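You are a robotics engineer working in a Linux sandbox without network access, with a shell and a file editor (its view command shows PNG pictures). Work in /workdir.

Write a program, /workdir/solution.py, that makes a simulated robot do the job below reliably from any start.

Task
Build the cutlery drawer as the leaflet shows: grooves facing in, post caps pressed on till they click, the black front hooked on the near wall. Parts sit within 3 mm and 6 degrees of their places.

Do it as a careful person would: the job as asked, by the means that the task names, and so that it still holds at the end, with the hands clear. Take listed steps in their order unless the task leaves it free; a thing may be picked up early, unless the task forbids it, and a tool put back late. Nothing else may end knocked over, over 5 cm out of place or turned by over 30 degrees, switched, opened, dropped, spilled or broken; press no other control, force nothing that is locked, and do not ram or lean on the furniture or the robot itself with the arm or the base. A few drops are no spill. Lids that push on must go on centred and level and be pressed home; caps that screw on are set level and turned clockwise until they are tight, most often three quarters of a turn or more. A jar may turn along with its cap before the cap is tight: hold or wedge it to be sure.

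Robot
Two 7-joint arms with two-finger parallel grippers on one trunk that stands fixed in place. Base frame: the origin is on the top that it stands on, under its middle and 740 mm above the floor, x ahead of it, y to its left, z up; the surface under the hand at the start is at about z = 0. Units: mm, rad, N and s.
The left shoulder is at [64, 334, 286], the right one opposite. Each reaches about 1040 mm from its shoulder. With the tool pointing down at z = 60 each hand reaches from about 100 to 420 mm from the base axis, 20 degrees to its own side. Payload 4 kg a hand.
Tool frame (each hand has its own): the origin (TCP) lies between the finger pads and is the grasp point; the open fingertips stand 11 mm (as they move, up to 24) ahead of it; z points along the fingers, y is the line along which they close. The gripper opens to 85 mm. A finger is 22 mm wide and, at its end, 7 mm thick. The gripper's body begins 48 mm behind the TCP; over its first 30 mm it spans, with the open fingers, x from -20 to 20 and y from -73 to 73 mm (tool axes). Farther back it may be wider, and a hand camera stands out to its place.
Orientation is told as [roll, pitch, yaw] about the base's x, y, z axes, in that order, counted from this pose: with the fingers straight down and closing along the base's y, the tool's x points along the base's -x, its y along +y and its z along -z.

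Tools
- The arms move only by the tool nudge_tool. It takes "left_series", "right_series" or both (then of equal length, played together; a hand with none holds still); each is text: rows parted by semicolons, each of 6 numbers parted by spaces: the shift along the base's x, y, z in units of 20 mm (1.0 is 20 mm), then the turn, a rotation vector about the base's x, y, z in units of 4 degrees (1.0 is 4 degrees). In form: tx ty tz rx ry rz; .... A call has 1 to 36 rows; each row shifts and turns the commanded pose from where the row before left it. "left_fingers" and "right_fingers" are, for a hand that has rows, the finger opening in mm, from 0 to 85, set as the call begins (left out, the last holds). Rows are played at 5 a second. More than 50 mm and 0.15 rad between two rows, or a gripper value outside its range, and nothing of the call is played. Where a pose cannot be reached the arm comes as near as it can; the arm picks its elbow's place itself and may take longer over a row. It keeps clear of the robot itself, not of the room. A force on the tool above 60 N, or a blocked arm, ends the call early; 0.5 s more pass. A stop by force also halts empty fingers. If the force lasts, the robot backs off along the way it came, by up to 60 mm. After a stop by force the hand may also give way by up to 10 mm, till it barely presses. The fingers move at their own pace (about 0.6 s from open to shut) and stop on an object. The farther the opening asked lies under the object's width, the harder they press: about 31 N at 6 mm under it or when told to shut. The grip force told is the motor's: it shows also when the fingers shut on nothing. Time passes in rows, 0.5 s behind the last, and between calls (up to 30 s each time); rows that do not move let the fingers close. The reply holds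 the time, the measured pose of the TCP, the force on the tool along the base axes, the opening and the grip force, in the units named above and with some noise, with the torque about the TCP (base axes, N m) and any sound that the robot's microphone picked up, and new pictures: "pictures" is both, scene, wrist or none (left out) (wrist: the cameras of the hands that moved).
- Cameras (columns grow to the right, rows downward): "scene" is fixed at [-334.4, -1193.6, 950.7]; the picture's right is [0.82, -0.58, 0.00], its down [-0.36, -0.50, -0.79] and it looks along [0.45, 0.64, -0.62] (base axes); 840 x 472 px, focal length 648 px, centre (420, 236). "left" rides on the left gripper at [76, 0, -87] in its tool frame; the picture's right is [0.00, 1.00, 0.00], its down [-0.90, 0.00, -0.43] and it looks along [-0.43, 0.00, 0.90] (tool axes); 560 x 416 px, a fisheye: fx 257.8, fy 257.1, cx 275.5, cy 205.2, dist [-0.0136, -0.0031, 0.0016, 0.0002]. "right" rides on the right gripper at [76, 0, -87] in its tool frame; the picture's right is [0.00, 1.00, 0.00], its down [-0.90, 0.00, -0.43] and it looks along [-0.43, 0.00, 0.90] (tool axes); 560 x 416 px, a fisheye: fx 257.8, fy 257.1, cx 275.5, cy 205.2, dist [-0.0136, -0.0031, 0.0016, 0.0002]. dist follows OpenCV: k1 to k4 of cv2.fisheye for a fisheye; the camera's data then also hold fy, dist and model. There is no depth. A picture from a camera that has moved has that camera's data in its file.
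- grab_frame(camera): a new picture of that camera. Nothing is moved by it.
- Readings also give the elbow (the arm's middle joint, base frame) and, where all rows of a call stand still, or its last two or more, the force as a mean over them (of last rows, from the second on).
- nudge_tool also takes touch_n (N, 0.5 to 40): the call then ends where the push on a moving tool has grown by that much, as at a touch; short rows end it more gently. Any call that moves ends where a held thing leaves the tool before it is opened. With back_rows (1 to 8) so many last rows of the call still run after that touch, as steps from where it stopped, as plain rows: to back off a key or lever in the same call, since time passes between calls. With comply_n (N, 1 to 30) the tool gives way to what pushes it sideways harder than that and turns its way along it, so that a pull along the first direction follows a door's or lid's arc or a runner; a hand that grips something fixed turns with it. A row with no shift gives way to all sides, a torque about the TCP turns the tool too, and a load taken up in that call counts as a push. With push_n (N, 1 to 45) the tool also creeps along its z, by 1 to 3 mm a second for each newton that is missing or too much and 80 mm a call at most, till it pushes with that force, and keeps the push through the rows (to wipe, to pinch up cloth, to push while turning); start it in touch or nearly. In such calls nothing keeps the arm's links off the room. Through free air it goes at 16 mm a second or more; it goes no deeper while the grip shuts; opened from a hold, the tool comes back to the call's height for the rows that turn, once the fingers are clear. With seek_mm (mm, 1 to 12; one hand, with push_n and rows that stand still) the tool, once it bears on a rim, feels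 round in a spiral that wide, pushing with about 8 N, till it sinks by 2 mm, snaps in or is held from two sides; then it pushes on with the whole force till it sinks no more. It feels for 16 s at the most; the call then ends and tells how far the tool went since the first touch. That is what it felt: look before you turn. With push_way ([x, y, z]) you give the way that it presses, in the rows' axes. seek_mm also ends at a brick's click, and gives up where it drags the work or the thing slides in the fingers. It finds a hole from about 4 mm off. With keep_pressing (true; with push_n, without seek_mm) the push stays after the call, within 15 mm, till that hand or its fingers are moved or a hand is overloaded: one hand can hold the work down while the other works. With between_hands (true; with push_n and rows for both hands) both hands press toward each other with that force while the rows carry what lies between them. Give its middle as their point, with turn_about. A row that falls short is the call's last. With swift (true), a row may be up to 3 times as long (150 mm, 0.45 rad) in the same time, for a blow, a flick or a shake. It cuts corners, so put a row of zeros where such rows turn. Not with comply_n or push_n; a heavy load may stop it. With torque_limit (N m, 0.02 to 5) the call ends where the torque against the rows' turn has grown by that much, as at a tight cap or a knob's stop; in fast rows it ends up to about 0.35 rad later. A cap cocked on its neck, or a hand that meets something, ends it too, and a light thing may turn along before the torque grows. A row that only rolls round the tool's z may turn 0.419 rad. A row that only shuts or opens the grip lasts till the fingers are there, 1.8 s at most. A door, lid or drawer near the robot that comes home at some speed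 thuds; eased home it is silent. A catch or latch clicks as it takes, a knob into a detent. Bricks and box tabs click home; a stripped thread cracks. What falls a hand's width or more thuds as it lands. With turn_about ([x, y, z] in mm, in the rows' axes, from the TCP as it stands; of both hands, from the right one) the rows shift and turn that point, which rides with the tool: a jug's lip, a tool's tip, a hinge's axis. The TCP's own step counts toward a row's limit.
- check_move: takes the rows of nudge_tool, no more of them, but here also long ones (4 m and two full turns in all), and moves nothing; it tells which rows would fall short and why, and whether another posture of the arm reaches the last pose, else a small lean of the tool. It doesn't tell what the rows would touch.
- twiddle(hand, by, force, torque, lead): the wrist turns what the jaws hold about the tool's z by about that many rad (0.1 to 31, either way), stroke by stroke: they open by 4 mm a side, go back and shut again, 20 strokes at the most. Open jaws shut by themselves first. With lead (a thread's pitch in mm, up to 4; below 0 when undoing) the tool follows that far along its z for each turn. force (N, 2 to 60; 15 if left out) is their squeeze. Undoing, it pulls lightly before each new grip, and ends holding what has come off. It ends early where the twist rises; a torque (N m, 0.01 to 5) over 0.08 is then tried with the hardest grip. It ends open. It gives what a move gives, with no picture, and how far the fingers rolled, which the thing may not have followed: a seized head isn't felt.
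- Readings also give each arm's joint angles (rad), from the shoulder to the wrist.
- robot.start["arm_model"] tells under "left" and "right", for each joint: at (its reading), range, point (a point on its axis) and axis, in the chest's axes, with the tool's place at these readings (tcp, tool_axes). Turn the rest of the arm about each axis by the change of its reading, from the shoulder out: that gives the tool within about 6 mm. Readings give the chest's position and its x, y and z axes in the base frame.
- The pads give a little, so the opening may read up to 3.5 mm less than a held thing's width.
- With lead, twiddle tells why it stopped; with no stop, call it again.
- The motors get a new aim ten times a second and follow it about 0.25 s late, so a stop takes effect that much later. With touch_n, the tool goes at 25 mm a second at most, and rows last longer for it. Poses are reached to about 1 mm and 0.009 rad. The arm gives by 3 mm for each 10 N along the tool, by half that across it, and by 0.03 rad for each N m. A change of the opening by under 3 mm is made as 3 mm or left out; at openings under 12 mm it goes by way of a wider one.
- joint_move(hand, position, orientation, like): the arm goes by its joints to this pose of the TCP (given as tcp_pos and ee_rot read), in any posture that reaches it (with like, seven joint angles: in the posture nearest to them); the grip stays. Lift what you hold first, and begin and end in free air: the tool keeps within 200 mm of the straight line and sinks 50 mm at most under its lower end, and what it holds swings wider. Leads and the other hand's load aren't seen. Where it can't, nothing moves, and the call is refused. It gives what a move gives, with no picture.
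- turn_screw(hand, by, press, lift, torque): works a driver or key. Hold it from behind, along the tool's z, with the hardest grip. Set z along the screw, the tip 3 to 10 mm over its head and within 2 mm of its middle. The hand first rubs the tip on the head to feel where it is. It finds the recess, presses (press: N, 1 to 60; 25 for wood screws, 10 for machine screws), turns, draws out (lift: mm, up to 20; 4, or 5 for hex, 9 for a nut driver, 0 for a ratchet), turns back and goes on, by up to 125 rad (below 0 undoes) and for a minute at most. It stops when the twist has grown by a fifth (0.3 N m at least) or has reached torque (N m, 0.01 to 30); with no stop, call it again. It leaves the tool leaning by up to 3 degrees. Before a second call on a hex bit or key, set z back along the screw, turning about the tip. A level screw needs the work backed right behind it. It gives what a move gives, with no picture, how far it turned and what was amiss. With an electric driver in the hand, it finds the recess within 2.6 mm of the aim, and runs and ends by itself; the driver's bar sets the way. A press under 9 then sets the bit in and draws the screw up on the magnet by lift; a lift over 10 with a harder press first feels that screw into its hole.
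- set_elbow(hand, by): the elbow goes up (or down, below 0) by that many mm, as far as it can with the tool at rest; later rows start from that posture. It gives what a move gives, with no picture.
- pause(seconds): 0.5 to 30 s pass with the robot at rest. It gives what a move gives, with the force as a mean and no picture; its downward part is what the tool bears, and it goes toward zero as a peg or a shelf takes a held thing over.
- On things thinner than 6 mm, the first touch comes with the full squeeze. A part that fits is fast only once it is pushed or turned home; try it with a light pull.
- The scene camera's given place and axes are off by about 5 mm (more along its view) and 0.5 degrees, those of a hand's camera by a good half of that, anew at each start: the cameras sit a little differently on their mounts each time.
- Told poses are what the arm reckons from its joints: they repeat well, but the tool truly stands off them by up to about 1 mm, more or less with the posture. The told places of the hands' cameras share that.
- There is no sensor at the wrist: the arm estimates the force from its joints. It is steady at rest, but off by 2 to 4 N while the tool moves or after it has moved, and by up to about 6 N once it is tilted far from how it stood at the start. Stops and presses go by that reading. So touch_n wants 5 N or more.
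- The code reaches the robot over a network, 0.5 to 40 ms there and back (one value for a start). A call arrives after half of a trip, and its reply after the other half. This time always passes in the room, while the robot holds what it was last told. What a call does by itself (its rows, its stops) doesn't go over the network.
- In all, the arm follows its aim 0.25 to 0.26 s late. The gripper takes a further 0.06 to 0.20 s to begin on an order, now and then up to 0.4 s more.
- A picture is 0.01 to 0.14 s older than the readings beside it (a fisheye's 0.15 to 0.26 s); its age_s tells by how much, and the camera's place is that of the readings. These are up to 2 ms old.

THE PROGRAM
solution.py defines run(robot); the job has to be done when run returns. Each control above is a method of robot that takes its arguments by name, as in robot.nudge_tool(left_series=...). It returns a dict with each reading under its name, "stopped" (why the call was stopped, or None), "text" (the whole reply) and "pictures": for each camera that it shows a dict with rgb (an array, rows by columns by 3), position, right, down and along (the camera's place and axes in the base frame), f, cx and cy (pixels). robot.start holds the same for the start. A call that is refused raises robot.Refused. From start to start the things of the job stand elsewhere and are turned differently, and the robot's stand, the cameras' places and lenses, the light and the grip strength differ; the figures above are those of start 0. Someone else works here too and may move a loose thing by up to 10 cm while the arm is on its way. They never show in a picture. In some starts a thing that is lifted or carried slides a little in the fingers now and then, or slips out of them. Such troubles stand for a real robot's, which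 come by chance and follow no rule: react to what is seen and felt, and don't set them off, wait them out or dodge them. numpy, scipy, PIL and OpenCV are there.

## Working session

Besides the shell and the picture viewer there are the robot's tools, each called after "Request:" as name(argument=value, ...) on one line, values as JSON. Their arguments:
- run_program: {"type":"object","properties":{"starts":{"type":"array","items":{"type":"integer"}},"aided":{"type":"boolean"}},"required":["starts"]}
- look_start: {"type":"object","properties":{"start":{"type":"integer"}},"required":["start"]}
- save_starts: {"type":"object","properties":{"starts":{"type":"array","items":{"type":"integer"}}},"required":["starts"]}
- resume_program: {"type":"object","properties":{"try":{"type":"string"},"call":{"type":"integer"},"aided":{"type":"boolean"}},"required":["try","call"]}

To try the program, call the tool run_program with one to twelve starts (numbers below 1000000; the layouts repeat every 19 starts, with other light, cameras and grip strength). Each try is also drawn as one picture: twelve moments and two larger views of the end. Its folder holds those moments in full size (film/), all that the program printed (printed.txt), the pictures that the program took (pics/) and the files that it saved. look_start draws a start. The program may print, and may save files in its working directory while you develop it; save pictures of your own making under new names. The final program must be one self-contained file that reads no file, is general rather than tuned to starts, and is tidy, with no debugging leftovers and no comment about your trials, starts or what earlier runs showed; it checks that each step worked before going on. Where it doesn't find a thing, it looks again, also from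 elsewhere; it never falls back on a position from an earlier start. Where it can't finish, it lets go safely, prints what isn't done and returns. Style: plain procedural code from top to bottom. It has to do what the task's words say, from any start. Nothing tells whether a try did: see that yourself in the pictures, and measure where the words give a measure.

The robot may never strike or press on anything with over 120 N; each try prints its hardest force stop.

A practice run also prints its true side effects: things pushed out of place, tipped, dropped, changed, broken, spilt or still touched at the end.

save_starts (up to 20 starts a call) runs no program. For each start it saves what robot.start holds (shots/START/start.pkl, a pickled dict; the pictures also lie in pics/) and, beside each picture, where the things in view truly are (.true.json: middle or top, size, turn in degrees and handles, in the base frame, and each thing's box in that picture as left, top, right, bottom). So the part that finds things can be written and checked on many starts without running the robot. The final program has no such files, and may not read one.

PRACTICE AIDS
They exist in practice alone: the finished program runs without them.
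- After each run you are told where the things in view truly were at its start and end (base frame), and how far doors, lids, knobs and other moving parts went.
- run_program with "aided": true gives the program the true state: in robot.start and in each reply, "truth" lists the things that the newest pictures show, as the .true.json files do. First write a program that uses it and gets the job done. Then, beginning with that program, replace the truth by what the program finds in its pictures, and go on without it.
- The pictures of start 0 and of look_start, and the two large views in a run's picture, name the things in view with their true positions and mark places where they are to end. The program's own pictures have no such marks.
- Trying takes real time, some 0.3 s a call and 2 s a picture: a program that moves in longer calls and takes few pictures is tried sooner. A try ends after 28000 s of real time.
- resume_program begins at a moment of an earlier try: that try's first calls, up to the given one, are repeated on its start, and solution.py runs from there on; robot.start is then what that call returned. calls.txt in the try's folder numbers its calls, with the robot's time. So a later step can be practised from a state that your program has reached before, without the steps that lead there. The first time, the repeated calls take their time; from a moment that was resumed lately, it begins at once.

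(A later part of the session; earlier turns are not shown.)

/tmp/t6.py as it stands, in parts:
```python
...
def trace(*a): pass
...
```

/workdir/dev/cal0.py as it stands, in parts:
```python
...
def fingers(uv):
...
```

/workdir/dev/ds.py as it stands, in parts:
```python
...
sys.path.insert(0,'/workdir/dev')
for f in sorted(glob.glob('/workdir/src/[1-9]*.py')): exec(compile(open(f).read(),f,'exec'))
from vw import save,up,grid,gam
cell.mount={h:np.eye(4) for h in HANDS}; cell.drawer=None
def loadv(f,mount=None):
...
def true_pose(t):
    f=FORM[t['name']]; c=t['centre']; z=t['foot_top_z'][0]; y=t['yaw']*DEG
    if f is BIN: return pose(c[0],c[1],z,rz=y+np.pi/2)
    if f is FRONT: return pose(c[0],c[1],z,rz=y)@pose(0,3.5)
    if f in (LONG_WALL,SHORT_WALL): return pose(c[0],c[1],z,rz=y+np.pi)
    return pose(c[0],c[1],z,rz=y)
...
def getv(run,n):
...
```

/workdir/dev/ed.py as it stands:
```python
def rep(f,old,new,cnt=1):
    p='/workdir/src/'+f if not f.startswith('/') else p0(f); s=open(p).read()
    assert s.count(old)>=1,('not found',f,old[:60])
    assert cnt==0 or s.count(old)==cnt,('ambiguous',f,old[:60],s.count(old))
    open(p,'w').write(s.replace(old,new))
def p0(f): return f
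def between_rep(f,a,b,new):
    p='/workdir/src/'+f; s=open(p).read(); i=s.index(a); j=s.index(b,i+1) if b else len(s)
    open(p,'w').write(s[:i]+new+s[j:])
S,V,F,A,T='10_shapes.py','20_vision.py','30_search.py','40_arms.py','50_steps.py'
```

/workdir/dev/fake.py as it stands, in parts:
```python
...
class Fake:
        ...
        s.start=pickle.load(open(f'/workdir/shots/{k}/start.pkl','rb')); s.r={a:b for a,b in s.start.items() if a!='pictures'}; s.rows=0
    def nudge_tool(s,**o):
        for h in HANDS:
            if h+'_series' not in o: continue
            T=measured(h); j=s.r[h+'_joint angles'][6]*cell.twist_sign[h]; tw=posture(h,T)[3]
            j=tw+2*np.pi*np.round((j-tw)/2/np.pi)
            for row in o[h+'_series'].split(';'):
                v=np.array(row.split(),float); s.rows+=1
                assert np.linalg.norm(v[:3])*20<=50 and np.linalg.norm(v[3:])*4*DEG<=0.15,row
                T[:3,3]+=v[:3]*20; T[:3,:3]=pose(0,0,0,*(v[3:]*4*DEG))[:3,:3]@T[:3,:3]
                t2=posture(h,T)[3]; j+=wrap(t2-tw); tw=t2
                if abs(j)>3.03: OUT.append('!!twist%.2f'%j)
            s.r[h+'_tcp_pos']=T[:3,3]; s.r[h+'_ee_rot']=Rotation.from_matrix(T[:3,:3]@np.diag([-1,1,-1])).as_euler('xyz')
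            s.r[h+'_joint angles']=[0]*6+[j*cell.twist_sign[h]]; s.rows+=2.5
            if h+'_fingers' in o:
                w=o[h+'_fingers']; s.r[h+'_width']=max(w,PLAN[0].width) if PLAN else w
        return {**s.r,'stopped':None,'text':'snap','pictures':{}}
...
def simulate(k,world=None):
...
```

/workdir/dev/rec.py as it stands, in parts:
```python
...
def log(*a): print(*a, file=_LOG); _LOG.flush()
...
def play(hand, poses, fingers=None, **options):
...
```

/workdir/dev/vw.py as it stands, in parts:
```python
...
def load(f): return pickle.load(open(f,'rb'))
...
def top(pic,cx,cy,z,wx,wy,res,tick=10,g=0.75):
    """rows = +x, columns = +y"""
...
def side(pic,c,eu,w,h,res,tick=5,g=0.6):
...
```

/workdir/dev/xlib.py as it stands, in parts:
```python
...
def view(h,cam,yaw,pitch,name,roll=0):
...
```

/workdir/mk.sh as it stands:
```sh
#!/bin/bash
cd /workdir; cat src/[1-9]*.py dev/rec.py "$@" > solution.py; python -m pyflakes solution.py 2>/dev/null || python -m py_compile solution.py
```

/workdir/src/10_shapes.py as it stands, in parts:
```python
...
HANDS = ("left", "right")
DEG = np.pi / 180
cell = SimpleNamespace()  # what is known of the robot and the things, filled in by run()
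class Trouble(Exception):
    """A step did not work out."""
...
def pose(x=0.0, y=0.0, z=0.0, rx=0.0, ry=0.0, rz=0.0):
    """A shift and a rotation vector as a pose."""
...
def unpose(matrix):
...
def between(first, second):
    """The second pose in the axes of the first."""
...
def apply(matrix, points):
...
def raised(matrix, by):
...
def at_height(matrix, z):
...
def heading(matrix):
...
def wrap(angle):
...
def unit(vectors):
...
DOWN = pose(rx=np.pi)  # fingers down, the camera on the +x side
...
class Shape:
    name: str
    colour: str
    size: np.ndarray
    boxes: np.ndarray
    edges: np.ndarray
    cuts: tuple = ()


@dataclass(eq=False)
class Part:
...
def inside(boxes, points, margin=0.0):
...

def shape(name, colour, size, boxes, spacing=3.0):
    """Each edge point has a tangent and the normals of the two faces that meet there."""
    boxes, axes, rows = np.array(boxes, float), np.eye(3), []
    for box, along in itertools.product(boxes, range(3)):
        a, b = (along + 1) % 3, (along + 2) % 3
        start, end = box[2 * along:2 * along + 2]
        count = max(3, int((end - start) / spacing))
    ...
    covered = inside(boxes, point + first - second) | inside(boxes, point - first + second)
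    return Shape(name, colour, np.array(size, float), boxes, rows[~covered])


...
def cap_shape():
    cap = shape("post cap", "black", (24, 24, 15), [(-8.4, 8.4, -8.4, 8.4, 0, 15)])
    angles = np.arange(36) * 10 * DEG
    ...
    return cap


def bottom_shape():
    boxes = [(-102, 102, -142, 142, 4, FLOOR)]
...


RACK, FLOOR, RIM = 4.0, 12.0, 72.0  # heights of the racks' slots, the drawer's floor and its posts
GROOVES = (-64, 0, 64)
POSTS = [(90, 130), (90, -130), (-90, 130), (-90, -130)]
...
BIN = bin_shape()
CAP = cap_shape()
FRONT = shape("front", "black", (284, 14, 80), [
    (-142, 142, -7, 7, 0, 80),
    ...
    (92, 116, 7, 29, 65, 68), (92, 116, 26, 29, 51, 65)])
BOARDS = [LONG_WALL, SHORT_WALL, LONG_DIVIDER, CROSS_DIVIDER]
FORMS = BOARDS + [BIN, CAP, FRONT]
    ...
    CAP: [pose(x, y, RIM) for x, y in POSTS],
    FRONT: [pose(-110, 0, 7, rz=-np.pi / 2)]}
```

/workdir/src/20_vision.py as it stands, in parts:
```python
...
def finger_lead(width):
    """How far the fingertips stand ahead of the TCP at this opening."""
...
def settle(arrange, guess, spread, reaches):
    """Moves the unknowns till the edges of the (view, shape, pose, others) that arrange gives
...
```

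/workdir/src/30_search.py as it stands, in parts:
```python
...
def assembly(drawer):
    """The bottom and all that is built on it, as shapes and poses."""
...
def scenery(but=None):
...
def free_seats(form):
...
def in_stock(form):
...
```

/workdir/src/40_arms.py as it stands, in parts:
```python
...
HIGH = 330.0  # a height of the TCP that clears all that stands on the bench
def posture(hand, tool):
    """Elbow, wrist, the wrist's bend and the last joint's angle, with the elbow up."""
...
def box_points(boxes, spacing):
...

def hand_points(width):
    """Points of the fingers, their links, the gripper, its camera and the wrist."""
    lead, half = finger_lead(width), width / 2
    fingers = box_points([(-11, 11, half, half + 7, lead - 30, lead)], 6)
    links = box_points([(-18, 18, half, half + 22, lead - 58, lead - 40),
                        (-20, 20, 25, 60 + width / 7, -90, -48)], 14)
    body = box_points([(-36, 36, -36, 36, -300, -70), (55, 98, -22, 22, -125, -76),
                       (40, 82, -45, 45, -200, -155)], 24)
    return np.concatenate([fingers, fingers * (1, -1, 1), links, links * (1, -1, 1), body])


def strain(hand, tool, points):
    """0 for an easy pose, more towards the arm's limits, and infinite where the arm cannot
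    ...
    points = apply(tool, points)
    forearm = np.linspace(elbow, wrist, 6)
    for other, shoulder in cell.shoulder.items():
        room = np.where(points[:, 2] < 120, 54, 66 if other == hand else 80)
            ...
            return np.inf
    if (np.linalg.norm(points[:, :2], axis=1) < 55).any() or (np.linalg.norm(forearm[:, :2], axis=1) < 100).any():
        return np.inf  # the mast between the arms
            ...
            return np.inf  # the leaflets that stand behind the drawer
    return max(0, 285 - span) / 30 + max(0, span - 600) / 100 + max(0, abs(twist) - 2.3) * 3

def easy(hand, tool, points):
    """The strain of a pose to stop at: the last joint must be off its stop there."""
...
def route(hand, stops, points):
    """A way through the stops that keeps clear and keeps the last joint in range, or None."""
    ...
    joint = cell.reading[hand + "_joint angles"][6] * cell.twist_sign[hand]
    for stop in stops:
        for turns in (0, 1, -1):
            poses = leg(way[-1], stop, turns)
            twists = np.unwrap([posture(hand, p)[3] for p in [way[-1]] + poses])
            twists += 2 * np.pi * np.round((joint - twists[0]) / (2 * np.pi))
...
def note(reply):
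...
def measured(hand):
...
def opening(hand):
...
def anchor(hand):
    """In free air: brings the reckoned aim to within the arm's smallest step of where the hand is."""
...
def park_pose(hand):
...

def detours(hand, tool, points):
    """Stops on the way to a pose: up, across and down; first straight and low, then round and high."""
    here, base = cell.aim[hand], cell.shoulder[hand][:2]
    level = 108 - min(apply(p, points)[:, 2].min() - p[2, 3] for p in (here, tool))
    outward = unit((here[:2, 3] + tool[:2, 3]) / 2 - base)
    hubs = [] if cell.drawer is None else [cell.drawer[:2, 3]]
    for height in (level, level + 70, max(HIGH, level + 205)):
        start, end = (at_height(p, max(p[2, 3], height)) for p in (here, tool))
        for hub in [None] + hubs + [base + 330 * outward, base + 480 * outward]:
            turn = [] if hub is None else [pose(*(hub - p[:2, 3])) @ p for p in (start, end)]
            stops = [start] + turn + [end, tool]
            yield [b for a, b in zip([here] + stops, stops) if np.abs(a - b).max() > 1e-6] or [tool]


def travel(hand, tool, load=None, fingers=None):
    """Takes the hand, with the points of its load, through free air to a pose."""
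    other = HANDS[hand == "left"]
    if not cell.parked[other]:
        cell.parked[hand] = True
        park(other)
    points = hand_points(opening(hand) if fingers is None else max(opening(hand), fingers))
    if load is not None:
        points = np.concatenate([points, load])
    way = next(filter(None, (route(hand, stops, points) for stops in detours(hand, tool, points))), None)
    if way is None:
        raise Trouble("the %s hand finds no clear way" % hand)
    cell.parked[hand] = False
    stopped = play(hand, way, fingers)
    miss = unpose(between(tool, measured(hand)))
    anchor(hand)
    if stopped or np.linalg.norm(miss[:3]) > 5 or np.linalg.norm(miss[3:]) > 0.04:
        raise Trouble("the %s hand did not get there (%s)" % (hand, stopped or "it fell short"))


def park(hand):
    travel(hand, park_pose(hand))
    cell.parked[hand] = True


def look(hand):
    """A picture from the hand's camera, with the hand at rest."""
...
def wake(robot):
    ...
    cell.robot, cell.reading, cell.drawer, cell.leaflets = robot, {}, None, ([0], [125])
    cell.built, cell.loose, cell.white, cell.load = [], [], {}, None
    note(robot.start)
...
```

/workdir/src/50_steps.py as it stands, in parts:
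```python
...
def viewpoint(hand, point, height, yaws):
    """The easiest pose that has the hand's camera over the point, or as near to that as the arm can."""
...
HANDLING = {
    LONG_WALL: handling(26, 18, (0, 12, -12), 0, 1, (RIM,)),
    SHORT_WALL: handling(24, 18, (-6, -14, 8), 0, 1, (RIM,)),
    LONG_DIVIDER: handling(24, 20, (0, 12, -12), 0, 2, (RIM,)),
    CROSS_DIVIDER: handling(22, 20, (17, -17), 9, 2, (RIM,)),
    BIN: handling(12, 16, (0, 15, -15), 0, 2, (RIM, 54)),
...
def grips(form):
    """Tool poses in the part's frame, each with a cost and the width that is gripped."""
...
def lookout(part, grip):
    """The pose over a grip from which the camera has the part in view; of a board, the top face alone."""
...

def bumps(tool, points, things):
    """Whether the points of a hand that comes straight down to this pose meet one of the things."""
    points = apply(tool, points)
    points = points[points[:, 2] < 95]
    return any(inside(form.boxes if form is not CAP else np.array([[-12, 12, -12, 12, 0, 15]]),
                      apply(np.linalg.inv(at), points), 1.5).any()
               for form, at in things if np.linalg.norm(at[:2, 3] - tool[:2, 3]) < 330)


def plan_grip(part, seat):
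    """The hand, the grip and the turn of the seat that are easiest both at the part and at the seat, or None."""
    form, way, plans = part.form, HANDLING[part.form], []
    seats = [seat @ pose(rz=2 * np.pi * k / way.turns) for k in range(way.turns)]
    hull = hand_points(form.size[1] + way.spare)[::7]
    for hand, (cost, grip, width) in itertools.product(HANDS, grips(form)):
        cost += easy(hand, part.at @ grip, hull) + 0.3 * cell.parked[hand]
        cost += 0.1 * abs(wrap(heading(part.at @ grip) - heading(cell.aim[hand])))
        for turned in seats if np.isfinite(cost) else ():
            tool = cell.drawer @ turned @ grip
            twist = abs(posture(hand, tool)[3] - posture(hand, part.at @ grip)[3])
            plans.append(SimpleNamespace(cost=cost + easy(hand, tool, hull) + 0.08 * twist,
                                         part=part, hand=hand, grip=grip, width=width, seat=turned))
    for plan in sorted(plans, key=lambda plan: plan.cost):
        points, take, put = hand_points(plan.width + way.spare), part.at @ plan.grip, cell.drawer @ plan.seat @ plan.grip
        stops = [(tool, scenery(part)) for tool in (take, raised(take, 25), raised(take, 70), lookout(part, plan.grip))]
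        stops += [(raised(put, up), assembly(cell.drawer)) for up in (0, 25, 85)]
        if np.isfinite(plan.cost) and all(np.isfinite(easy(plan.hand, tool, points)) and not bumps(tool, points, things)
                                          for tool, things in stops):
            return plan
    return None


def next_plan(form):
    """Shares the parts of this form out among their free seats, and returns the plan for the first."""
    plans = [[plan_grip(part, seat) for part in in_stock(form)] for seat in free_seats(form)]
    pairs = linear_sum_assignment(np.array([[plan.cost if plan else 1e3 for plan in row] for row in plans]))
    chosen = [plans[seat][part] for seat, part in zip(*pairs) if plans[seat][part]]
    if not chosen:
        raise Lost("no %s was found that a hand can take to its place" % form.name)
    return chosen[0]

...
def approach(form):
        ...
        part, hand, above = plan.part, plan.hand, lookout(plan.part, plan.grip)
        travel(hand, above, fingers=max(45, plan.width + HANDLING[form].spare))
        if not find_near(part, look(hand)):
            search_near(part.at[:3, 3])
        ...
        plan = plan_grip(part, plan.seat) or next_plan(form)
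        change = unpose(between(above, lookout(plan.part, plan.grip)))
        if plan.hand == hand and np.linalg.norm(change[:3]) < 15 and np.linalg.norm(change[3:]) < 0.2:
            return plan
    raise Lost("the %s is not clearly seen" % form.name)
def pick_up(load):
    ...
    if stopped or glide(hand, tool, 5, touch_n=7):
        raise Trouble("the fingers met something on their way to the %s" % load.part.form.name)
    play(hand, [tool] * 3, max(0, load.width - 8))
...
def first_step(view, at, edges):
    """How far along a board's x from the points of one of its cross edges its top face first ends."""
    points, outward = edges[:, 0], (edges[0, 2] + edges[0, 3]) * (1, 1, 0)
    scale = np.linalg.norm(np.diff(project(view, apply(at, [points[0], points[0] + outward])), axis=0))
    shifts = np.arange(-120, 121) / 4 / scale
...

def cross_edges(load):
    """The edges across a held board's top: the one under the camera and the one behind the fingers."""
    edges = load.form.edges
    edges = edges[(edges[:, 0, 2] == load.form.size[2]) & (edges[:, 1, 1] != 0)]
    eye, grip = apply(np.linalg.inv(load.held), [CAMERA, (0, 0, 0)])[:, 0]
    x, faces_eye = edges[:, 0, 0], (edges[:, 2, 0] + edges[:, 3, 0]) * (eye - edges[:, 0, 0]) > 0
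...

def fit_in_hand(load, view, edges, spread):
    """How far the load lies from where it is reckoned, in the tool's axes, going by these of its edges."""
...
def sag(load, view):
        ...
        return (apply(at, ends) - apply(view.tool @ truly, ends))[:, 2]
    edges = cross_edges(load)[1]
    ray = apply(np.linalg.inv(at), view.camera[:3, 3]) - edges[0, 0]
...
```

```bash
cd /workdir && cp -r src src_014 && cat > /tmp/e1.py <<'EOF'
exec(open('/workdir/dev/ed.py').read())
# --- shapes: bulk for collisions, 16 mm front
rep(S,'''    edges: np.ndarray
    cuts: tuple = ()
''','''    edges: np.ndarray
    bulk: np.ndarray  # its boxes and what else of it a hand has to keep clear of
    cuts: tuple = ()
''')
rep(S,'def shape(name, colour, size, boxes, spacing=3.0):','def shape(name, colour, size, boxes, spacing=3.0, extras=()):')
rep(S,'''    return Shape(name, colour, np.array(size, float), boxes, rows[~covered])''','''    return Shape(name, colour, np.array(size, float), boxes, rows[~covered], np.vstack([boxes, *extras]))''')
rep(S,'''    cap = shape("post cap", "black", (24, 24, 15), [(-8.4, 8.4, -8.4, 8.4, 0, 15)])''','''    cap = shape("post cap", "black", (24, 24, 15), [(-8.4, 8.4, -8.4, 8.4, 0, 15)],
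                extras=[(-12, 12, -6, 6, 0, 15), (-6, 6, -12, 12, 0, 15)])''')
between_rep(S,'def bottom_shape():','RACK, FLOOR','''def at_corners(boxes):
    """Boxes given about a post, outward, at all four posts."""
    return [(*sorted(x + np.sign(x) * np.array(box[:2])), *sorted(y + np.sign(y) * np.array(box[2:4])), *box[4:])
            for (x, y), box in itertools.product(POSTS, boxes)]


def bottom_shape():
    post = [(-6, 12, -6, 12), (-12, -5.8, -12, -5.8), (5.8, 12, -12, -6), (-12, -6, 5.8, 12)]
    boxes = [(-102, 102, -142, 142, 4, FLOOR)] + at_corners([(*piece, FLOOR, RIM) for piece in post])
    pegs_and_jig = at_corners([(-6, 6, -6, 6, RIM, RIM + 8), (-13, 26, -26, 28, 0, 7)])
    bottom = shape("drawer bottom", "white", (204, 284, FLOOR), boxes, 4.0, pegs_and_jig)
    bottom.edges = bottom.edges[bottom.edges[:, 0, 2] >= FLOOR]
    return bottom


''')
between_rep(S,'FRONT = shape(','BOARDS = ','''FRONT = shape("front", "black", (284, 16, 80), [
    (-142, 142, -8, 8, 0, 80),
    (-116, -92, 8, 30, 65, 68), (-116, -92, 27, 30, 51, 65),
    (92, 116, 8, 30, 65, 68), (92, 116, 27, 30, 51, 65)], extras=[(-65, 65, -35, -8, 35, 45)])
''')
rep(S,'pose(-110, 0, 7,','pose(-111, 0, 7,')
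# --- hand model
between_rep(A,'def hand_points(width):','def strain(','''def hand_points(width):
    """Points of the fingers and their links, in slices, and of the gripper, its camera and the wrist."""
    lead, half, elbows = finger_lead(width), width / 2, 62 + width / 10
    slices = [(11, half + 7, lead), (11, half + 8, lead - 12), (12, half + 11, lead - 24), (14, half + 15, lead - 36),
              (20, half + 33, lead - 46), (20, elbows, -58 - width / 3), (20, elbows, -95)]
    finger = np.unique(box_points([(-x, x, half, y, z, z) for x, y, z in slices], 8), axis=0)
    body = box_points([(-20, 20, -25, 25, -60, -48), (-36, 36, -36, 36, -300, -70), (55, 98, -22, 22, -125, -76),
                       (40, 82, -45, 45, -200, -155)], 24)
    return np.concatenate([finger, finger * (1, -1, 1), body])


''')
rep(A,'''    forearm = np.linspace(elbow, wrist, 6)
''','''    from_mast = np.linalg.norm(np.linspace(elbow, wrist, 6)[:, :2], axis=1).min()
''')
rep(A,'''.any() or (np.linalg.norm(forearm[:, :2], axis=1) < 100).any():''','''.any() or from_mast < 100:''')
rep(A,'''    return max(0, 285 - span) / 30 + max(0, span - 600) / 100 + max(0, abs(twist) - 2.3) * 3''',
'''    return np.maximum([(285 - span) / 30, (span - 600) / 100, (abs(twist) - 2.3) * 3, (160 - from_mast) / 25], 0).sum()''')
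# --- travel
between_rep(A,'def detours(','def park(','''def detours(hand, tool, points):
    """Stops on the way to a pose: up, across and down; first straight and low, then round and high."""
    here, base = cell.aim[hand], cell.shoulder[hand][:2]
    level = 108 - min(apply(p, points)[:, 2].min() - p[2, 3] for p in (here, tool))
    outward = unit((here[:2, 3] + tool[:2, 3]) / 2 - base)
    hubs = [] if cell.drawer is None else [cell.drawer[:2, 3]]
    for height in (level, level + 70, max(HIGH, level + 205)):
        start, end = (at_height(p, max(p[2, 3], height)) for p in (here, tool))
        for hub in [None] + hubs + [base + 330 * outward, base + 480 * outward]:
            yield [start] + ([] if hub is None else [pose(*(hub - p[:2, 3])) @ p for p in (start, end)]) + [end, tool]
    chance = np.random.default_rng(0)
    for _ in range(300):
        start, end = (at_height(p, max(p[2, 3], level)) for p in (here, tool))
        hubs = [pose(*(p[:2, 3] + chance.normal(0, 130, 2)), level + chance.uniform(0, 220),
                     rz=heading(p) + chance.normal(0, 0.8)) @ DOWN for p in (here, tool)]
        if all(np.isfinite(strain(hand, hub, points)) for hub in hubs):
            yield [start] + hubs + [end, tool]


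def raise_elbow(hand):
    """Brings the elbow back up where it has sunk to one side."""
    sunk = posture(hand, measured(hand))[0] - cell.reading[hand + "_elbow"]
    if np.linalg.norm(sunk) > 50 and sunk[2] > 5:
        trace("elbow", np.round(sunk))
        try:
            note(cell.robot.set_elbow(hand=hand, by=300))
        except cell.robot.Refused:
            return
        anchor(hand)


def travel(hand, tool, load=None, fingers=None):
    """Takes the hand, with the points of its load, through free air to a pose."""
    other = HANDS[hand == "left"]
    if not cell.parked[other]:
        cell.parked[hand] = True
        park(other)
    points = hand_points(opening(hand) if fingers is None else max(opening(hand), fingers))[::3]
    if load is not None:
        points = np.concatenate([points, load])
    way = next(filter(None, (route(hand, stops, points) for stops in detours(hand, tool, points))), None)
    if way is None:
        raise Trouble("the %s hand finds no clear way" % hand)
    cell.parked[hand] = False
    for stretch in np.array_split(way, len(way) // 16 + 1):
        raise_elbow(hand)
        stopped = play(hand, stretch, fingers)
        miss = unpose(between(stretch[-1], measured(hand)))
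        if stopped:
            break
    anchor(hand)
    if stopped or np.linalg.norm(miss[:3]) > 5 or np.linalg.norm(miss[3:]) > 0.04:
        raise Trouble("the %s hand did not get there (%s)" % (hand, stopped or "it fell short"))


''')
rep(A,'''    for stop in stops:
        for turns in (0, 1, -1):''','''    for stop in stops:
        if stop is not stops[-1] and min(np.abs(stop - other).max() for other in (way[-1], stops[-1])) < 1e-6:
            continue
        for turns in (0, 1, -1):''')
rep(A,'''    cell.built, cell.loose, cell.white, cell.load = [], [], {}, None''','''    cell.built, cell.loose, cell.shunned, cell.white, cell.load = [], [], [], {}, None''')
# --- grips
between_rep(T,'def bumps(','def next_plan(','''def bumps(tool, points, things):
    """Whether the points of a hand that comes straight down to this pose meet one of the things."""
    points = apply(tool, points)
    points = points[points[:, 2] < 110]
    return any(inside(form.bulk - (0, 0, 0, 0, 100, 0), apply(np.linalg.inv(at), points), 2.5).any()
               for form, at in things if np.linalg.norm(at[:2, 3] - tool[:2, 3]) < 330)


def alike(first, second):
    change = unpose(between(first, second))
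    return np.linalg.norm(change[:3]) < 15 and np.linalg.norm(change[3:]) < 0.2


def workable(plan):
    """Whether the hand has reach and room for a plan, both at the part and at the seat."""
    part = plan.part
    points = hand_points(plan.width + HANDLING[part.form].spare)
    take, put = part.at @ plan.grip, cell.drawer @ plan.seat @ plan.grip
    stops = [raised(tool, up) for tool in (take, put) for up in (0, 25, 85)] + [lookout(part, plan.grip)]
    return (all(np.isfinite(easy(plan.hand, tool, points)) for tool in stops)
            and not bumps(take, points, scenery()) and not bumps(put, points, scenery(part)))


def plan_grip(part, seat):
    """The hand, the grip and the turn of the seat that are easiest both at the part and at the seat, or None."""
    form, way, plans = part.form, HANDLING[part.form], []
    seats = [seat @ pose(rz=2 * np.pi * k / way.turns) for k in range(way.turns)]
    hull = hand_points(form.size[1] + way.spare)[::11]
    for hand, (cost, grip, width) in itertools.product(HANDS, grips(form)):
        take = part.at @ grip
        cost += easy(hand, take, hull) + 0.3 * cell.parked[hand] + 0.1 * abs(wrap(heading(take) - heading(cell.aim[hand])))
        if not np.isfinite(cost):
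            continue
        cost -= 1.5 * alike(cell.aim[hand], lookout(part, grip))
        cost += 3 * sum(np.linalg.norm(tool[:3, 3] - take[:3, 3]) < 10 and abs(tool[:3, 1] @ take[:3, 1]) > 0.92
                        for tool in cell.shunned)
        for turned in seats:
            put = cell.drawer @ turned @ grip
            twist = abs(posture(hand, put)[3] - posture(hand, take)[3])
            plans.append(SimpleNamespace(cost=cost + easy(hand, put, hull) + 0.08 * twist,
                                         part=part, hand=hand, grip=grip, width=width, seat=turned))
    return next((plan for plan in sorted(plans, key=lambda plan: plan.cost) if plan.cost < np.inf and workable(plan)), None)


''')
rep(T,'''        change = unpose(between(above, lookout(plan.part, plan.grip)))
        if plan.hand == hand and np.linalg.norm(change[:3]) < 15 and np.linalg.norm(change[3:]) < 0.2:
''','''        if plan.hand == hand and alike(above, lookout(plan.part, plan.grip)):
''')
rep(T,'''        raise Trouble("the fingers met something on their way''','''        cell.shunned.append(tool)
        raise Trouble("the fingers met something on their way''')
# --- in hand
rep(T,'''    points, outward = edges[:, 0], (edges[0, 2] + edges[0, 3]) * (1, 1, 0)
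''','''    middle, outward = edges[:, 0].mean(0), (edges[0, 2] + edges[0, 3]) * (1, 1, 0)
    points = middle + np.outer((-0.8, -0.4, 0, 0.4, 0.8), (0, 1, 0))
''')
EOF
python /tmp/e1.py; cat runs/014_start15/log.txt | tail -30 | cut -c1-200; cat dev/x6.py
```

```text
chest position: [-0.1, 0.1, 286.0]
chest axes: [[1.0, 0.0, 0.0], [0.0, 1.0, 0.0], [0.0, 0.0, 1.0]]
set_elbow 52.0 elbow [157.1, 97.1, 622.3] model [131.  88. 623.] tw 2.07 q [1.199, 0.646, -0.138, 1.555, 0.101, 0.948, -2.155]
[ 0.832  1.063 -0.749  0.001 -0.     0.003]
set_elbow 52.8 elbow [157.2, 96.0, 622.1] model [131.  88. 623.] tw 2.07 q [1.197, 0.648, -0.138, 1.555, 0.101, 0.948, -2.157]
   53.9 l 3 to [ 200.6 -154.5   98.9] err [1.4 0.2 0.3] [ 0.1 -0.  -0.2] F [0.8, 1.1, 0.7] M [-0.02, 0.04, 0.05] w 45.2 E 27  
   55.1 l 3 to [ 200.6 -154.5  128.9] err [ 0.8 -0.1  0.7] [-0.  -0.  -0.2] F [1.0, 0.1, 0.9] M [0.03, 0.0, 0.1] w 45.2 E 26  
updown 55.1 elbow [156.0, 96.0, 621.9] model [130.  89. 624.] tw 2.08 q [1.203, 0.646, -0.131, 1.557, 0.098, 0.946, -2.154]
   58.8 l 16 to [345.  45. 170.] err [ 0.9 -0.4  1.4] [-0.5 -0.2  0.1] F [-0.5, 1.6, 0.7] M [-0.14, -0.14, 0.12] w 45.2 E 93  
travel 58.8 elbow [240.1, 281.1, 663.0] model [171. 220. 677.] tw -0.27 q [0.304, 0.468, -0.663, 1.847, 0.347, 0.937, -0.073]
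set_elbow 59.9 elbow [220.0, 264.0, 670.1] model [171. 219. 677.] tw -0.26 q [0.424, 0.429, -0.485, 1.852, 0.244, 0.915, 0.023]
   64.8 l 22 to [345.  45. 170.] err [ 0.6 -0.1  0.4] [-0.1  0.1  0. ] F [0.2, 1.4, 0.4] M [-0.16, 0.06, 0.13] w 45.2 E 18  
travel 64.8 elbow [159.1, 205.0, 675.0] model [172. 218. 676.] tw 2.53 q [0.934, 0.384, 0.208, 1.866, -0.101, 0.901, -2.424]
set_elbow 65.7 elbow [159.1, 205.9, 676.1] model [172. 218. 676.] tw 2.52 q [0.934, 0.384, 0.206, 1.866, -0.101, 0.901, -2.421]
   69.6 l 14 to [240. 600. 330.] err [ 1.1 -0.4  0.9] [-0.2  0.3  0.1] F [-0.2, 0.6, 0.2] M [-0.06, -0.13, 0.17] w 45.2 E 43  
travel 69.6 elbow [107.9, 323.2, 704.0] model [ 71. 346. 707.] tw 0.02 q [0.377, 0.098, 1.499, 1.766, -0.096, 1.374, 0.145]
set_elbow 70.5 elbow [107.0, 322.9, 704.1] model [ 71. 346. 707.] tw 0.02 q [0.38, 0.094, 1.499, 1.768, -0.094, 1.372, 0.141]
   71.2 l 1 to [239.9 600.1 330. ] err [-0.1 -0.5 -0.5] [-0.2  0.3 -0.2] F [0.8, 0.7, 0.4] M [0.01, -0.04, 0.13] w 45.2 E 41  
   76.7 r 25 to [ 260. -480.  170.] err [-0.5  0.7 -0.3] [-0.  -0.1 -0. ] F [0.2, -1.0, 0.3] M [0.32, -0.02, -0.06] w 45.2 E 7  
travel 76.7 elbow [88.8, -343.0, 704.8] model [  85. -349.  706.] tw 0.64 q [-0.225, 0.068, 0.452, 2.313, -0.044, 0.768, 0.709]
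   82.2 r 25 to [ 260. -612.  170.] err [0.1 0.  0.5] [-0.1  0.  -0.4] F [-1.3, -0.4, 1.3] M [0.11, -0.17, -0.03] w 45.2 E 121  
travel 82.2 elbow [229.1, -363.1, 670.0] model [ 126. -423.  691.] tw -2.2 q [-0.141, 0.407, 1.082, 2.063, -0.452, 0.929, -1.677]
   87.8 r 25 to [ 340. -280.  170.] err [ 0.3  1.1 -0.1] [-0.1  0.2  0.3] F [-1.3, -2.3, 1.7] M [0.51, -0.23, 0.01] w 45.2 E 9  
travel 87.8 elbow [121.1, -309.1, 702.0] model [ 124. -318.  702.] tw -0.18 q [0.421, 0.15, 0.276, 2.211, -0.054, 0.792, -0.105]
   90.5 r 11 to [ 184. -130.  130.] err [0.  0.4 0. ] [-0.2 -0.3  0.1] F [-0.6, -1.2, 1.5] M [0.18, -0.03, -0.17] w 45.2 E 13  
travel 90.5 elbow [104.0, -283.0, 701.9] model [  93. -275.  702.] tw 0.28 q [0.897, 0.155, -0.136, 2.405, 0.047, 0.585, 0.239]
   95.6 r 23 to [ 340. -280.  170.] err [ 0.9  0.6 -0.5] [ 0.3 -0.3 -0.2] F [-0.6, -1.1, 1.0] M [0.26, -0.1, -0.14] w 45.2 E 19  
travel 95.6 elbow [118.0, -300.1, 702.0] model [ 122. -319.  702.] tw -1.74 q [0.569, 0.148, 0.454, 2.225, -0.099, 0.78, -1.623]
set_elbow 96.4 elbow [118.0, -300.1, 702.0] model [ 122. -319.  702.] tw -1.74 q [0.571, 0.147, 0.452, 2.225, -0.098, 0.78, -1.623]
every row is in reach


def run(robot):
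    wake(robot)
    cell.drawer = pose(340, -280)
    def show(tag, h='left'):
        R = cell.reading; m = measured(h)
        log(tag, R['time_s'], 'elbow', R[h + '_elbow'], 'model', np.round(posture(h, m)[0]), 'tw', round(posture(h, m)[3], 2), 'q', R[h + '_joint angles'])
    show('start')
    for x, y, z, yaw in [(345, 45, 170, 90), (250, -280, 170, -90), (125, -190, 130, 45), (430, -150, 130, 45), (452, -189, 200, 200), (240, 600, 330, 57), (200, -154, 130, 45)]:
        travel('left', pose(x, y, z, rz=yaw * DEG) @ DOWN, fingers=45); show('travel')
    for k in range(3):
        t = cell.aim['left']
        glide('left', raised(t, -30), 10); glide('left', t, 10); show('updown')
    r = note(robot.set_elbow(hand='left', by=300)); log(r['text']); show('set_elbow')
    log(np.round(unpose(between(cell.aim['left'], measured('left'))), 3))
    r = note(robot.set_elbow(hand='left', by=300)); show('set_elbow')
    t = cell.aim['left']
    glide('left', raised(t, -30), 10); glide('left', t, 10); show('updown')
    for x, y, z, yaw in [(345, 45, 170, -60), (345, 45, 170, 100), (240, 600, 330, 57)]:
        travel('left', pose(x, y, z, rz=yaw * DEG) @ DOWN, fingers=45); show('travel')
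        r = note(robot.set_elbow(hand='left', by=300)); show('set_elbow')
    for x, y, z, yaw in [(260, -480, 170, 0), (260, -612, 170, 180), (340, -280, 170, 0), (184, -130, 130, 75), (340, -280, 170, -90)]:
        travel('right', pose(x, y, z, rz=yaw * DEG) @ DOWN, fingers=45); show('travel', 'right')
    r = note(robot.set_elbow(hand='right', by=300)); show('set_elbow', 'right')
    log(robot.check_move(right_series='0 0 -1 0 0 0')['text'])
```

```bash
cd /workdir && cat > /tmp/e2.py <<'EOF'
exec(open('/workdir/dev/ed.py').read())
rep(A,'np.linalg.norm(sunk) > 50 and sunk[2] > 5','np.linalg.norm(sunk) > 60 and sunk[2] > 8')
between_rep(T,'def fit_in_hand(','    edges = cross_edges(load)[1]','''def upper_edges(form, depth):
    """The edges of the form's faces that look up, down to this depth under its top."""
    edges = form.edges
    return edges[(edges[:, 2:, 2] > 0).any(1) & (edges[:, 0, 2] >= form.size[2] - depth)]


def fit_in_hand(load, view, edges, spread, reaches):
    """How far the load lies from where it is reckoned, in the tool's axes, going by these of its edges."""
    form = replace(load.form, edges=edges)
    values, _, found = settle(lambda v: [(view, form, view.tool @ pose(*v) @ load.held, ())], np.zeros(6), spread, reaches)
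    trace("held", np.round(values[:3], 2), np.round(values[3:] / DEG, 2), len(found), round(found.mean(), 2))
    return pose(*values)


def sight_load(load, view):
    """Measures where the load sits in the fingers, taking it to be level and at its height."""
    form, edges = load.form, upper_edges(load.form, 13)
    if form in BOARDS:
        sides = (edges[:, 1, 0] != 0) & (np.abs(edges[:, 0, 1]) == form.size[1] / 2)
        load.held = fit_in_hand(load, view, edges[sides], (0, 1, 0, 0, 0, 0.008), (6, 4, 3, 2)) @ load.held
        shift = first_step(view, view.tool @ load.held, cross_edges(load)[0])
        trace("shift", shift * np.sign(load.held[0, 0]))
        load.held = load.held @ pose(shift)
    else:
        load.held = fit_in_hand(load, view, edges, (2, 1, 0, 0, 0, 0.008), (12, 8, 4, 2)) @ load.held


def sag(load, view):
    """How much lower than reckoned the load's ends lie; of a board, the end behind the fingers."""
    form, at = load.form, view.tool @ load.held
    if form not in BOARDS:
        reaches = (12, 8, 4, 2) if form is BIN else (4, 3, 2)
        slid = fit_in_hand(load, view, upper_edges(form, 0), (1, 0.5, 4, 0.002, 0.06, 0.004), reaches)
        ends = np.outer((-0.5, 0.5), form.size * (1, 0, 0))
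        return (apply(at, ends) - apply(view.tool @ slid @ load.held, ends))[:, 2]
''')
rep(T,'''    edges = load.form.edges
    edges = edges[(edges[:, 0, 2] == load.form.size[2]) & (edges[:, 1, 1] != 0)]
''','''    edges = upper_edges(load.form, 0)
    edges = edges[edges[:, 1, 1] != 0]
''')
s=open('/workdir/src/'+T).read()
i=s.index('def upper_edges('); j=s.index('def fit_in_hand(')
blk=s[i:j]; s=s[:i]+s[j:]; k=s.index('def cross_edges('); s=s[:k]+blk+s[k:]
open('/workdir/src/'+T,'w').write(s)
EOF
python /tmp/e2.py; sed -i 's/@pose(0,3.5)/@pose(0,2.5)/' dev/ds.py
python - <<'EOF'
s=open('/workdir/dev/fake.py').read()
s=s.replace("s.r[h+'_joint angles']=[0]*6","s.r[h+'_elbow']=posture(h,T)[0]; s.r[h+'_joint angles']=[0]*6")
s=s.replace("    def nudge_tool(s,**o):","    def set_elbow(s,hand,by): s.r[hand+'_elbow']=posture(hand,measured(hand))[0]; return {**s.r,'stopped':None}\n    def nudge_tool(s,**o):")
open('/workdir/dev/fake.py','w').write(s)
EOF
nproc; for ks in "0 1 2 3 4" "5 6 7 8 9" "10 11 12 13 14" "15 16 17 18"; do (OMP_NUM_THREADS=1 python dev/fake.py $ks > /tmp/fake_$(echo $ks|cut -d' ' -f1).txt 2>&1 &) ; done; sleep 240; cat /tmp/fake_*.txt
```

```text
2
0 r0 l0 r5 r0 r0 r9 r9 r9 r0 r0 l9 r24 l5 l16 l0 | t 497 cpu 35
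1 l0 l0 l0 l0 l0 l9 l9 l9 l0 r0 l9 r0 r5 r0 l0 | t 482 cpu 37
2 r0 l0 r5 r0 r0 r9 r9 r9 r0 r0 l9 r16 l0 l24 l0 | t 503 cpu 22
3 r0 l0 r5 r0 r0 r9 r9 r9 r0 r0 l16 r24 l5 l24 l0 | t 501 cpu 23
4 l0 l0 l0 l0 l0 l9 l9 l9 l0 l9 l0 r0 r9 r0 l0 | t 468 cpu 33
10 l0 l0 l0 l0 l0 l9 l9 l9 l0 r0 l16 r0 r5 r0 l0 | t 481 cpu 40
11 l0 l0 l0 l0 l0 l9 l9 l9 r0 r0 l0 r0 r5 r0 l0 | t 485 cpu 44
12 l0 l0 l0 l0 l0 l9 l9 l9 l0 r0 l0 r0 r16 r0 l0 | t 479 cpu 37
13 l0 l0 l0 l0 l0 l9 l9 l9 l0 r0 l5 r0 r9 r0 l0 | t 483 cpu 33
14 l0 l0 l0 l0 l0 l9 l9 l9 l0 r0 l5 r0 r9 r0 l0 | t 484 cpu 19
15 r0 l0 r5 r0 r0 r9 r9 r9 r0 r0 l5 r9 l0 l16 l0 | t 502 cpu 31
16 l0 l0 l0 l0 l0 l9 l9 l9 l0 r0 l0 r0 r9 r0 l0 | t 472 cpu 40
17 l0 l0 l0 l0 l0 l9 l9 l9 l0 r0 l5 r0 r0 r0 l0 | t 482 cpu 41
18 r0 l0 r5 r0 r0 r9 r9 r9 r0 r0 l9 r16 l16 r9 l0 | t 503 cpu 30
Not done: no bin was found that a hand can take to its place
Not built in: bin, post cap, post cap, post cap, post cap, front
5 l0 l5 l0 l0 l0 l9 l9 l9 l0 !!no bin was found that a hand can take to its place !!no bin was found that a hand can take to its place !!no bin was found that a hand can take to its place !!no bin was found that a hand can take to its place !!no bin was found that a hand can take to its place !!no bin was found that a hand can take to its place !!no bin was found that a hand can take to its place | t 482 cpu 5
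6 l0 l0 l0 l0 l0 l9 l9 l9 l0 l0 l5 r0 r5 r0 l0 | t 468 cpu 41
7 r0 l0 r5 r0 r0 r9 r9 r9 r0 r0 l9 r16 l0 l24 l0 | t 508 cpu 22
8 r0 l0 r5 r0 r0 r9 r9 r9 r0 r0 l16 r32 l0 l16 l0 | t 493 cpu 35
9 l0 l0 l0 l0 l0 l9 l9 l9 l0 r0 l0 r0 r9 r0 l0 | t 484 cpu 42
```

```bash
cd /workdir && cat > /tmp/t5.py <<'EOF'
__name__='x'
exec(open('/workdir/dev/fake.py').read())
_sb=search_bench
def search_bench(a): raise KeyboardInterrupt
try: simulate(5)
except KeyboardInterrupt: pass
for p in cell.loose: print(p.form.name,np.round(unpose(p.at),2))
print(free_seats(BIN))
import collections
for part in in_stock(BIN):
  seat=free_seats(BIN)[0]
  C=collections.Counter()
  for hand,(cost,grip,width) in itertools.product(HANDS,grips(BIN)):
    for k in range(2):
        s=seat@pose(rz=np.pi*k)
        pts=hand_points(width+16); take,put=part.at@grip,cell.drawer@s@grip
        r=[]
        for n,t in (('take',take),('take25',raised(take,25)),('take85',raised(take,85)),('look',lookout(part,grip)),('put',put),('put25',raised(put,25)),('put85',raised(put,85))):
            if not np.isfinite(easy(hand,t,pts)): r.append(n)
        if bumps(take,pts,scenery()): r.append('Btake')
        if bumps(put,pts,scenery(part)): r.append('Bput')
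        if len(r)<=1: print(hand,round(cost,1),width,np.round(unpose(between(DOWN,grip)),2),k,r)
EOF
python /tmp/t5.py | head -60
```

```text
bin [ 14.   123.     0.     0.     0.     0.89]
post cap [194.   288.     0.     0.     0.    -0.98]
post cap [122.   232.     0.     0.     0.    -1.12]
post cap [192.   204.     0.    -0.    -0.    -1.99]
post cap [132.   178.     0.     0.     0.     2.02]
front [208.5  545.     4.     0.     0.    -1.57]
[array([[  1.,   0.,   0., -44.],
       [  0.,   1.,   0.,  32.],
       [  0.,   0.,   1.,  12.],
       [  0.,   0.,   0.,   1.]])]
left 9.0 2.2 [-38.4  -15.53 -69.58  -0.55  -0.55  -1.5 ] 1 ['Bput']
left 9.9 2.2 [-38.4  -17.67 -68.53  -0.64  -0.64  -1.47] 0 ['Bput']
left 9.9 2.2 [-38.4  -17.67 -68.53  -0.64  -0.64  -1.47] 1 ['Bput']
left 6.0 2.2 [ 38.4    6.66 -70.26   0.22  -0.22   1.56] 0 ['Bput']
left 7.0 2.2 [ 38.4    9.83 -70.55   0.33  -0.33   1.55] 0 ['Bput']
left 8.0 2.2 [ 38.4   12.81 -70.32   0.44  -0.44   1.53] 0 ['Bput']
left 9.0 2.2 [ 38.4   15.53 -69.58   0.55  -0.55   1.5 ] 0 ['Bput']
left 9.9 2.2 [ 38.4   17.67 -68.53   0.64  -0.64   1.47] 0 ['Bput']
left 9.9 2.2 [ 38.4   17.67 -68.53   0.64  -0.64   1.47] 1 ['Bput']
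right 7.0 2.2 [ 38.4    9.83 -70.55   0.33  -0.33   1.55] 0 ['Bput']
right 8.0 2.2 [ 38.4   12.81 -70.32   0.44  -0.44   1.53] 0 ['Bput']
right 9.0 2.2 [ 38.4   15.53 -69.58   0.55  -0.55   1.5 ] 0 ['Bput']
right 9.9 2.2 [ 38.4   17.67 -68.53   0.64  -0.64   1.47] 0 ['Bput']
right 7.0 2.2 [ 38.4    9.83 -70.55   0.33   0.33  -1.55] 0 ['Bput']
right 8.0 2.2 [ 38.4   12.81 -70.32   0.44   0.44  -1.53] 0 ['Bput']
right 9.0 2.2 [ 38.4   15.53 -69.58   0.55   0.55  -1.5 ] 0 ['Bput']
right 8.0 2.2 [ 12.81  26.4  -70.32   0.87   0.    -3.02] 0 ['Bput']
```

```bash
cd /workdir && cat > /tmp/e3.py <<'EOF'
exec(open('/workdir/dev/ed.py').read())
rep(T,'apply(np.linalg.inv(at), points), 2.5).any()','apply(np.linalg.inv(at), points), (2.5, 2.5, 1.5)).any()')
EOF
python /tmp/e3.py; python dev/fake.py 5; cat > /tmp/t6.py <<'EOF'
exec(open('/workdir/dev/ds.py').read())
def trace(*a): pass
# old contacts flagged?
import re
for run in ('013_start15','013_start0'):
    L=open(f'/workdir/runs/{run}/log.txt').read().split('\n')
    seen=set()
    for i,l in enumerate(L):
        if 'fingers met' in l:
            j=max(k for k in range(i) if L[k].startswith('# pre'))
            n=max(int(L[k].split()[1]) for k in range(j) if L[k].startswith('  view'))
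            v=getv(run,n)
            m=re.findall(r'\[([^\]]*)\]',L[j]); at=pose(*map(float,m[0].split())); g=DOWN@pose(*map(float,m[1].split()))
            f=[f for f in FORMS if f.name in L[j]][0]
            print(run,f.name,np.round(at[:2,3]),bumps(at@g,hand_points(f.size[1]+16),assembly(cell.drawer)))
v=getv('013_start5',52); cell.reading={'left_joint angles':[0]*7}
h='left'; cell.reading[h+'_joint angles'][6]=posture(h,cell.aim[h])[3]*cell.twist_sign[h]
print(np.round(unpose(cell.aim[h]),2),posture(h,cell.aim[h]))
pts=hand_points(85)[::3]
for tool in (park_pose(h),viewpoint(h,np.array([19,150,0]),230,np.arange(8)*np.pi/4),viewpoint(h,np.array([19,240,0]),230,np.arange(8)*np.pi/4)):
    t0=time.time(); n=0
    for n,stops in enumerate(detours(h,tool,pts)):
        w=route(h,stops,pts)
        if w: break
    print(n,w and len(w),time.time()-t0)
EOF
python /tmp/t6.py
```

```text
5 l0 l5 l0 l0 l0 l9 l9 l9 lp24 l0 l16 r0 r24 r0 l5 | t 468 cpu 14
013_start15 post cap [ 201. -155.] True
013_start15 post cap [ 200. -155.] True
013_start15 post cap [ 200. -155.] True
013_start15 post cap [ 200. -154.] True
013_start15 post cap [ 200. -154.] True
013_start15 post cap [ 200. -155.] True
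013_start15 post cap [ 200. -155.] True
013_start0 post cap [ 183. -134.] True
[  4.99 156.   230.     2.9   -1.2   -0.  ] (array([ 87.00953137, 414.49972649, 697.26050011]), array([  4.99402437, 155.9988294 , 538.99887235]), np.float64(1.0425510899953818), np.float64(1.0934312864657936))
1 33 0.006867647171020508
0 1 0.00039124488830566406
0 7 0.0012180805206298828
```

```bash
cd /workdir && grep -n -B12 -m1 "no clear way" runs/013_start5/log.txt | cut -c1-200; tail -5 runs/013_start5/log.txt | cut -c1-200; cat runs/013_start5/printed.txt | head
```

```text
307-  397.2 l 2 to [ 43.4 147.2  85.7] err [ 0.6 -0.3 -0.5] [-0.   0.   0.2] F [1.4, -0.3, 2.5] M [-0.2, 0.04, 0.09] w 18.2  
308-  398.6 l 4 to [ 43.4 147.2  69.7] err [-0.3  0.5 -0.3] [-0.   0.   0.2] F [3.9, -1.3, 0.3] M [0.15, 0.47, 0.11] w 18.2 {'touch_n': 7} 
309-  400.1 l 3 to [ 43.4 147.2  69.7] err [ 0.1  0.1 -0.5] [-0.   0.   0.2] F [3.6, -0.9, 0.2] M [0.09, 0.5, 0.02] w 0.0  
310-  401.8 l 6 to [ 43.4 147.2 169.7] err [-0.1  0.8  0.1] [-0.3 -0.2  0.2] F [-0.6, 0.1, -0.2] M [-0.22, -0.01, -0.16] w 0.0  
311-# TROUBLE the bin is not in the fingers
312-  403.0 l 3 to [ 43.3 148.  169.8] err [ 0.1 -0.1 -0.2] [0.1 0.1 0. ] F [-0.7, 0.2, 0.0] M [-0.21, -0.06, -0.19] w 18.2  
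313-  404.3 l 3 to [ 43.3 148.  209.8] err [0.2 0.3 0.1] [-0.1  0.1  0. ] F [0.6, -0.3, 1.0] M [-0.15, 0.07, -0.09] w 18.2  
314-# LOST [ 12. 124. 100.]
315-  405.8 l 4 to [ -6.  186.7 230. ] err [ 0.2  0.1 -0.5] [-0.1  0.1  0.3] F [1.9, -0.3, -0.4] M [0.08, 0.13, 0.13] w 84.8  
316-  view 51 look_over 
317-  408.1 l 1 to [  5.4 155.6 230. ] err [-0.7  0.6  0.2] [-0.1 -0.1  0.2] F [1.8, 0.9, -0.3] M [-0.06, 0.24, 0.11] w 84.8  
318-  view 52 look_over 
319:# TROUBLE the left hand finds no clear way
# TROUBLE the left hand finds no clear way
# TROUBLE the left hand finds no clear way
# TROUBLE the left hand finds no clear way
  418.9 l 33 to [240.2 600.  330. ] err [ 0.5 -0.9 -0.7] [ 0.1 -0.1 -0.3] F [0.1, -0.9, -0.7] M [-0.09, -0.01, 0.09] w 84.8  
  419.6 r 1 to [ 240.2 -600.   330. ] err [ 1.  -0.3  0.9] [ 0.  -0.1 -0. ] F [0.4, -0.6, -0.5] M [0.2, 0.06, -0.03] w 85.1  
Not done: the left hand finds no clear way
Not built in: bin, bin, post cap, post cap, post cap, post cap, front
```

```bash
cd /workdir && cat > /tmp/t6.py <<'EOF'
exec(open('/workdir/dev/ds.py').read())
def trace(*a): pass
v=getv('013_start5',52)
h='left'; cell.reading={'left_joint angles':[0]*7,'left_width':85,'right_width':85}; cell.reading[h+'_joint angles'][6]=posture(h,cell.aim[h])[3]*cell.twist_sign[h]
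cell.loose.append(Part(BIN,pose(19,195,0,rz=0.89)))
for yaw in (0.89,0.5,1.3,0):
  cell.loose[-1].at=pose(19,195,0,rz=yaw)
  for seat in free_seats(BIN):
    p=plan_grip(cell.loose[-1],seat)
    if not p: print(yaw,None); continue
    tool=lookout(p.part,p.grip); pts=hand_points(85)[::3]
    t0=time.time(); n=0
    for n,stops in enumerate(detours(p.hand,tool,pts)):
        w=route(p.hand,stops,pts) if p.hand==h else 1
        if w: break
    print(yaw,p.hand,np.round(unpose(tool),2),n,w and (w==1 or len(w)),time.time()-t0,easy(h,tool,pts))
EOF
python /tmp/t6.py
```

```text
Traceback (most recent call last):
  File "/tmp/t6.py", line 9, in <module>
    p=plan_grip(cell.loose[-1],seat)
  File "/workdir/src/50_steps.py", line 168, in plan_grip
    for tool in cell.shunned)
                ^^^^^^^^^^^^
AttributeError: 'types.SimpleNamespace' object has no attribute 'shunned'
```

```bash
cd /workdir && sed -i 's/^cell.mount={h:np.eye(4) for h in HANDS}; cell.drawer=None/cell.mount={h:np.eye(4) for h in HANDS}; cell.drawer=None; cell.shunned=[]/' dev/ds.py && python /tmp/t6.py
```

```text
0.89 left [ 13.96 188.78 144.61  -1.18   2.48   0.25] 12 17 0.025038957595825195 1.919628389668203
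0.89 left [  4.78 157.1  148.49  -2.69   0.95   0.77] 0 5 0.0010521411895751953 0.6938316468431742
0.5 left [ 11.98 191.16 144.61  -0.68   2.65   0.14] 12 20 0.02691507339477539 0.0
0.5 left [ 58.84 202.17 148.49  -2.39   1.42   0.68] 0 5 0.0010235309600830078 0.4291568075781356
1.3 left [ 21.07 154.57 148.49  -2.92   0.4    0.84] 0 6 0.0011281967163085938 0.20711822751320977
1.3 right [ 21.07 154.57 148.49  -2.92   0.4    0.84] 0 True 0.0001380443572998047 0.20711822751320977
0 left [  8.58 195.   144.68   0.     2.58   0.  ] 12 25 0.027707338333129883 0.11585754306243151
0 right [ 28.83 168.6  148.72   3.07   0.    -0.65] 0 True 0.00013327598571777344 inf
```

```bash
cd /workdir && cat > /tmp/e4.py <<'EOF'
exec(open('/workdir/dev/ed.py').read())
rep(T,'''        travel(hand, above, fingers=max(45, plan.width + HANDLING[form].spare))
''','''        cell.shunned.append(part.at @ plan.grip)  # till the hand has got there
        travel(hand, above, fingers=max(45, plan.width + HANDLING[form].spare))
        cell.shunned.pop()
''')
EOF
python /tmp/e4.py; ./mk.sh
```

```text
(no output)
```

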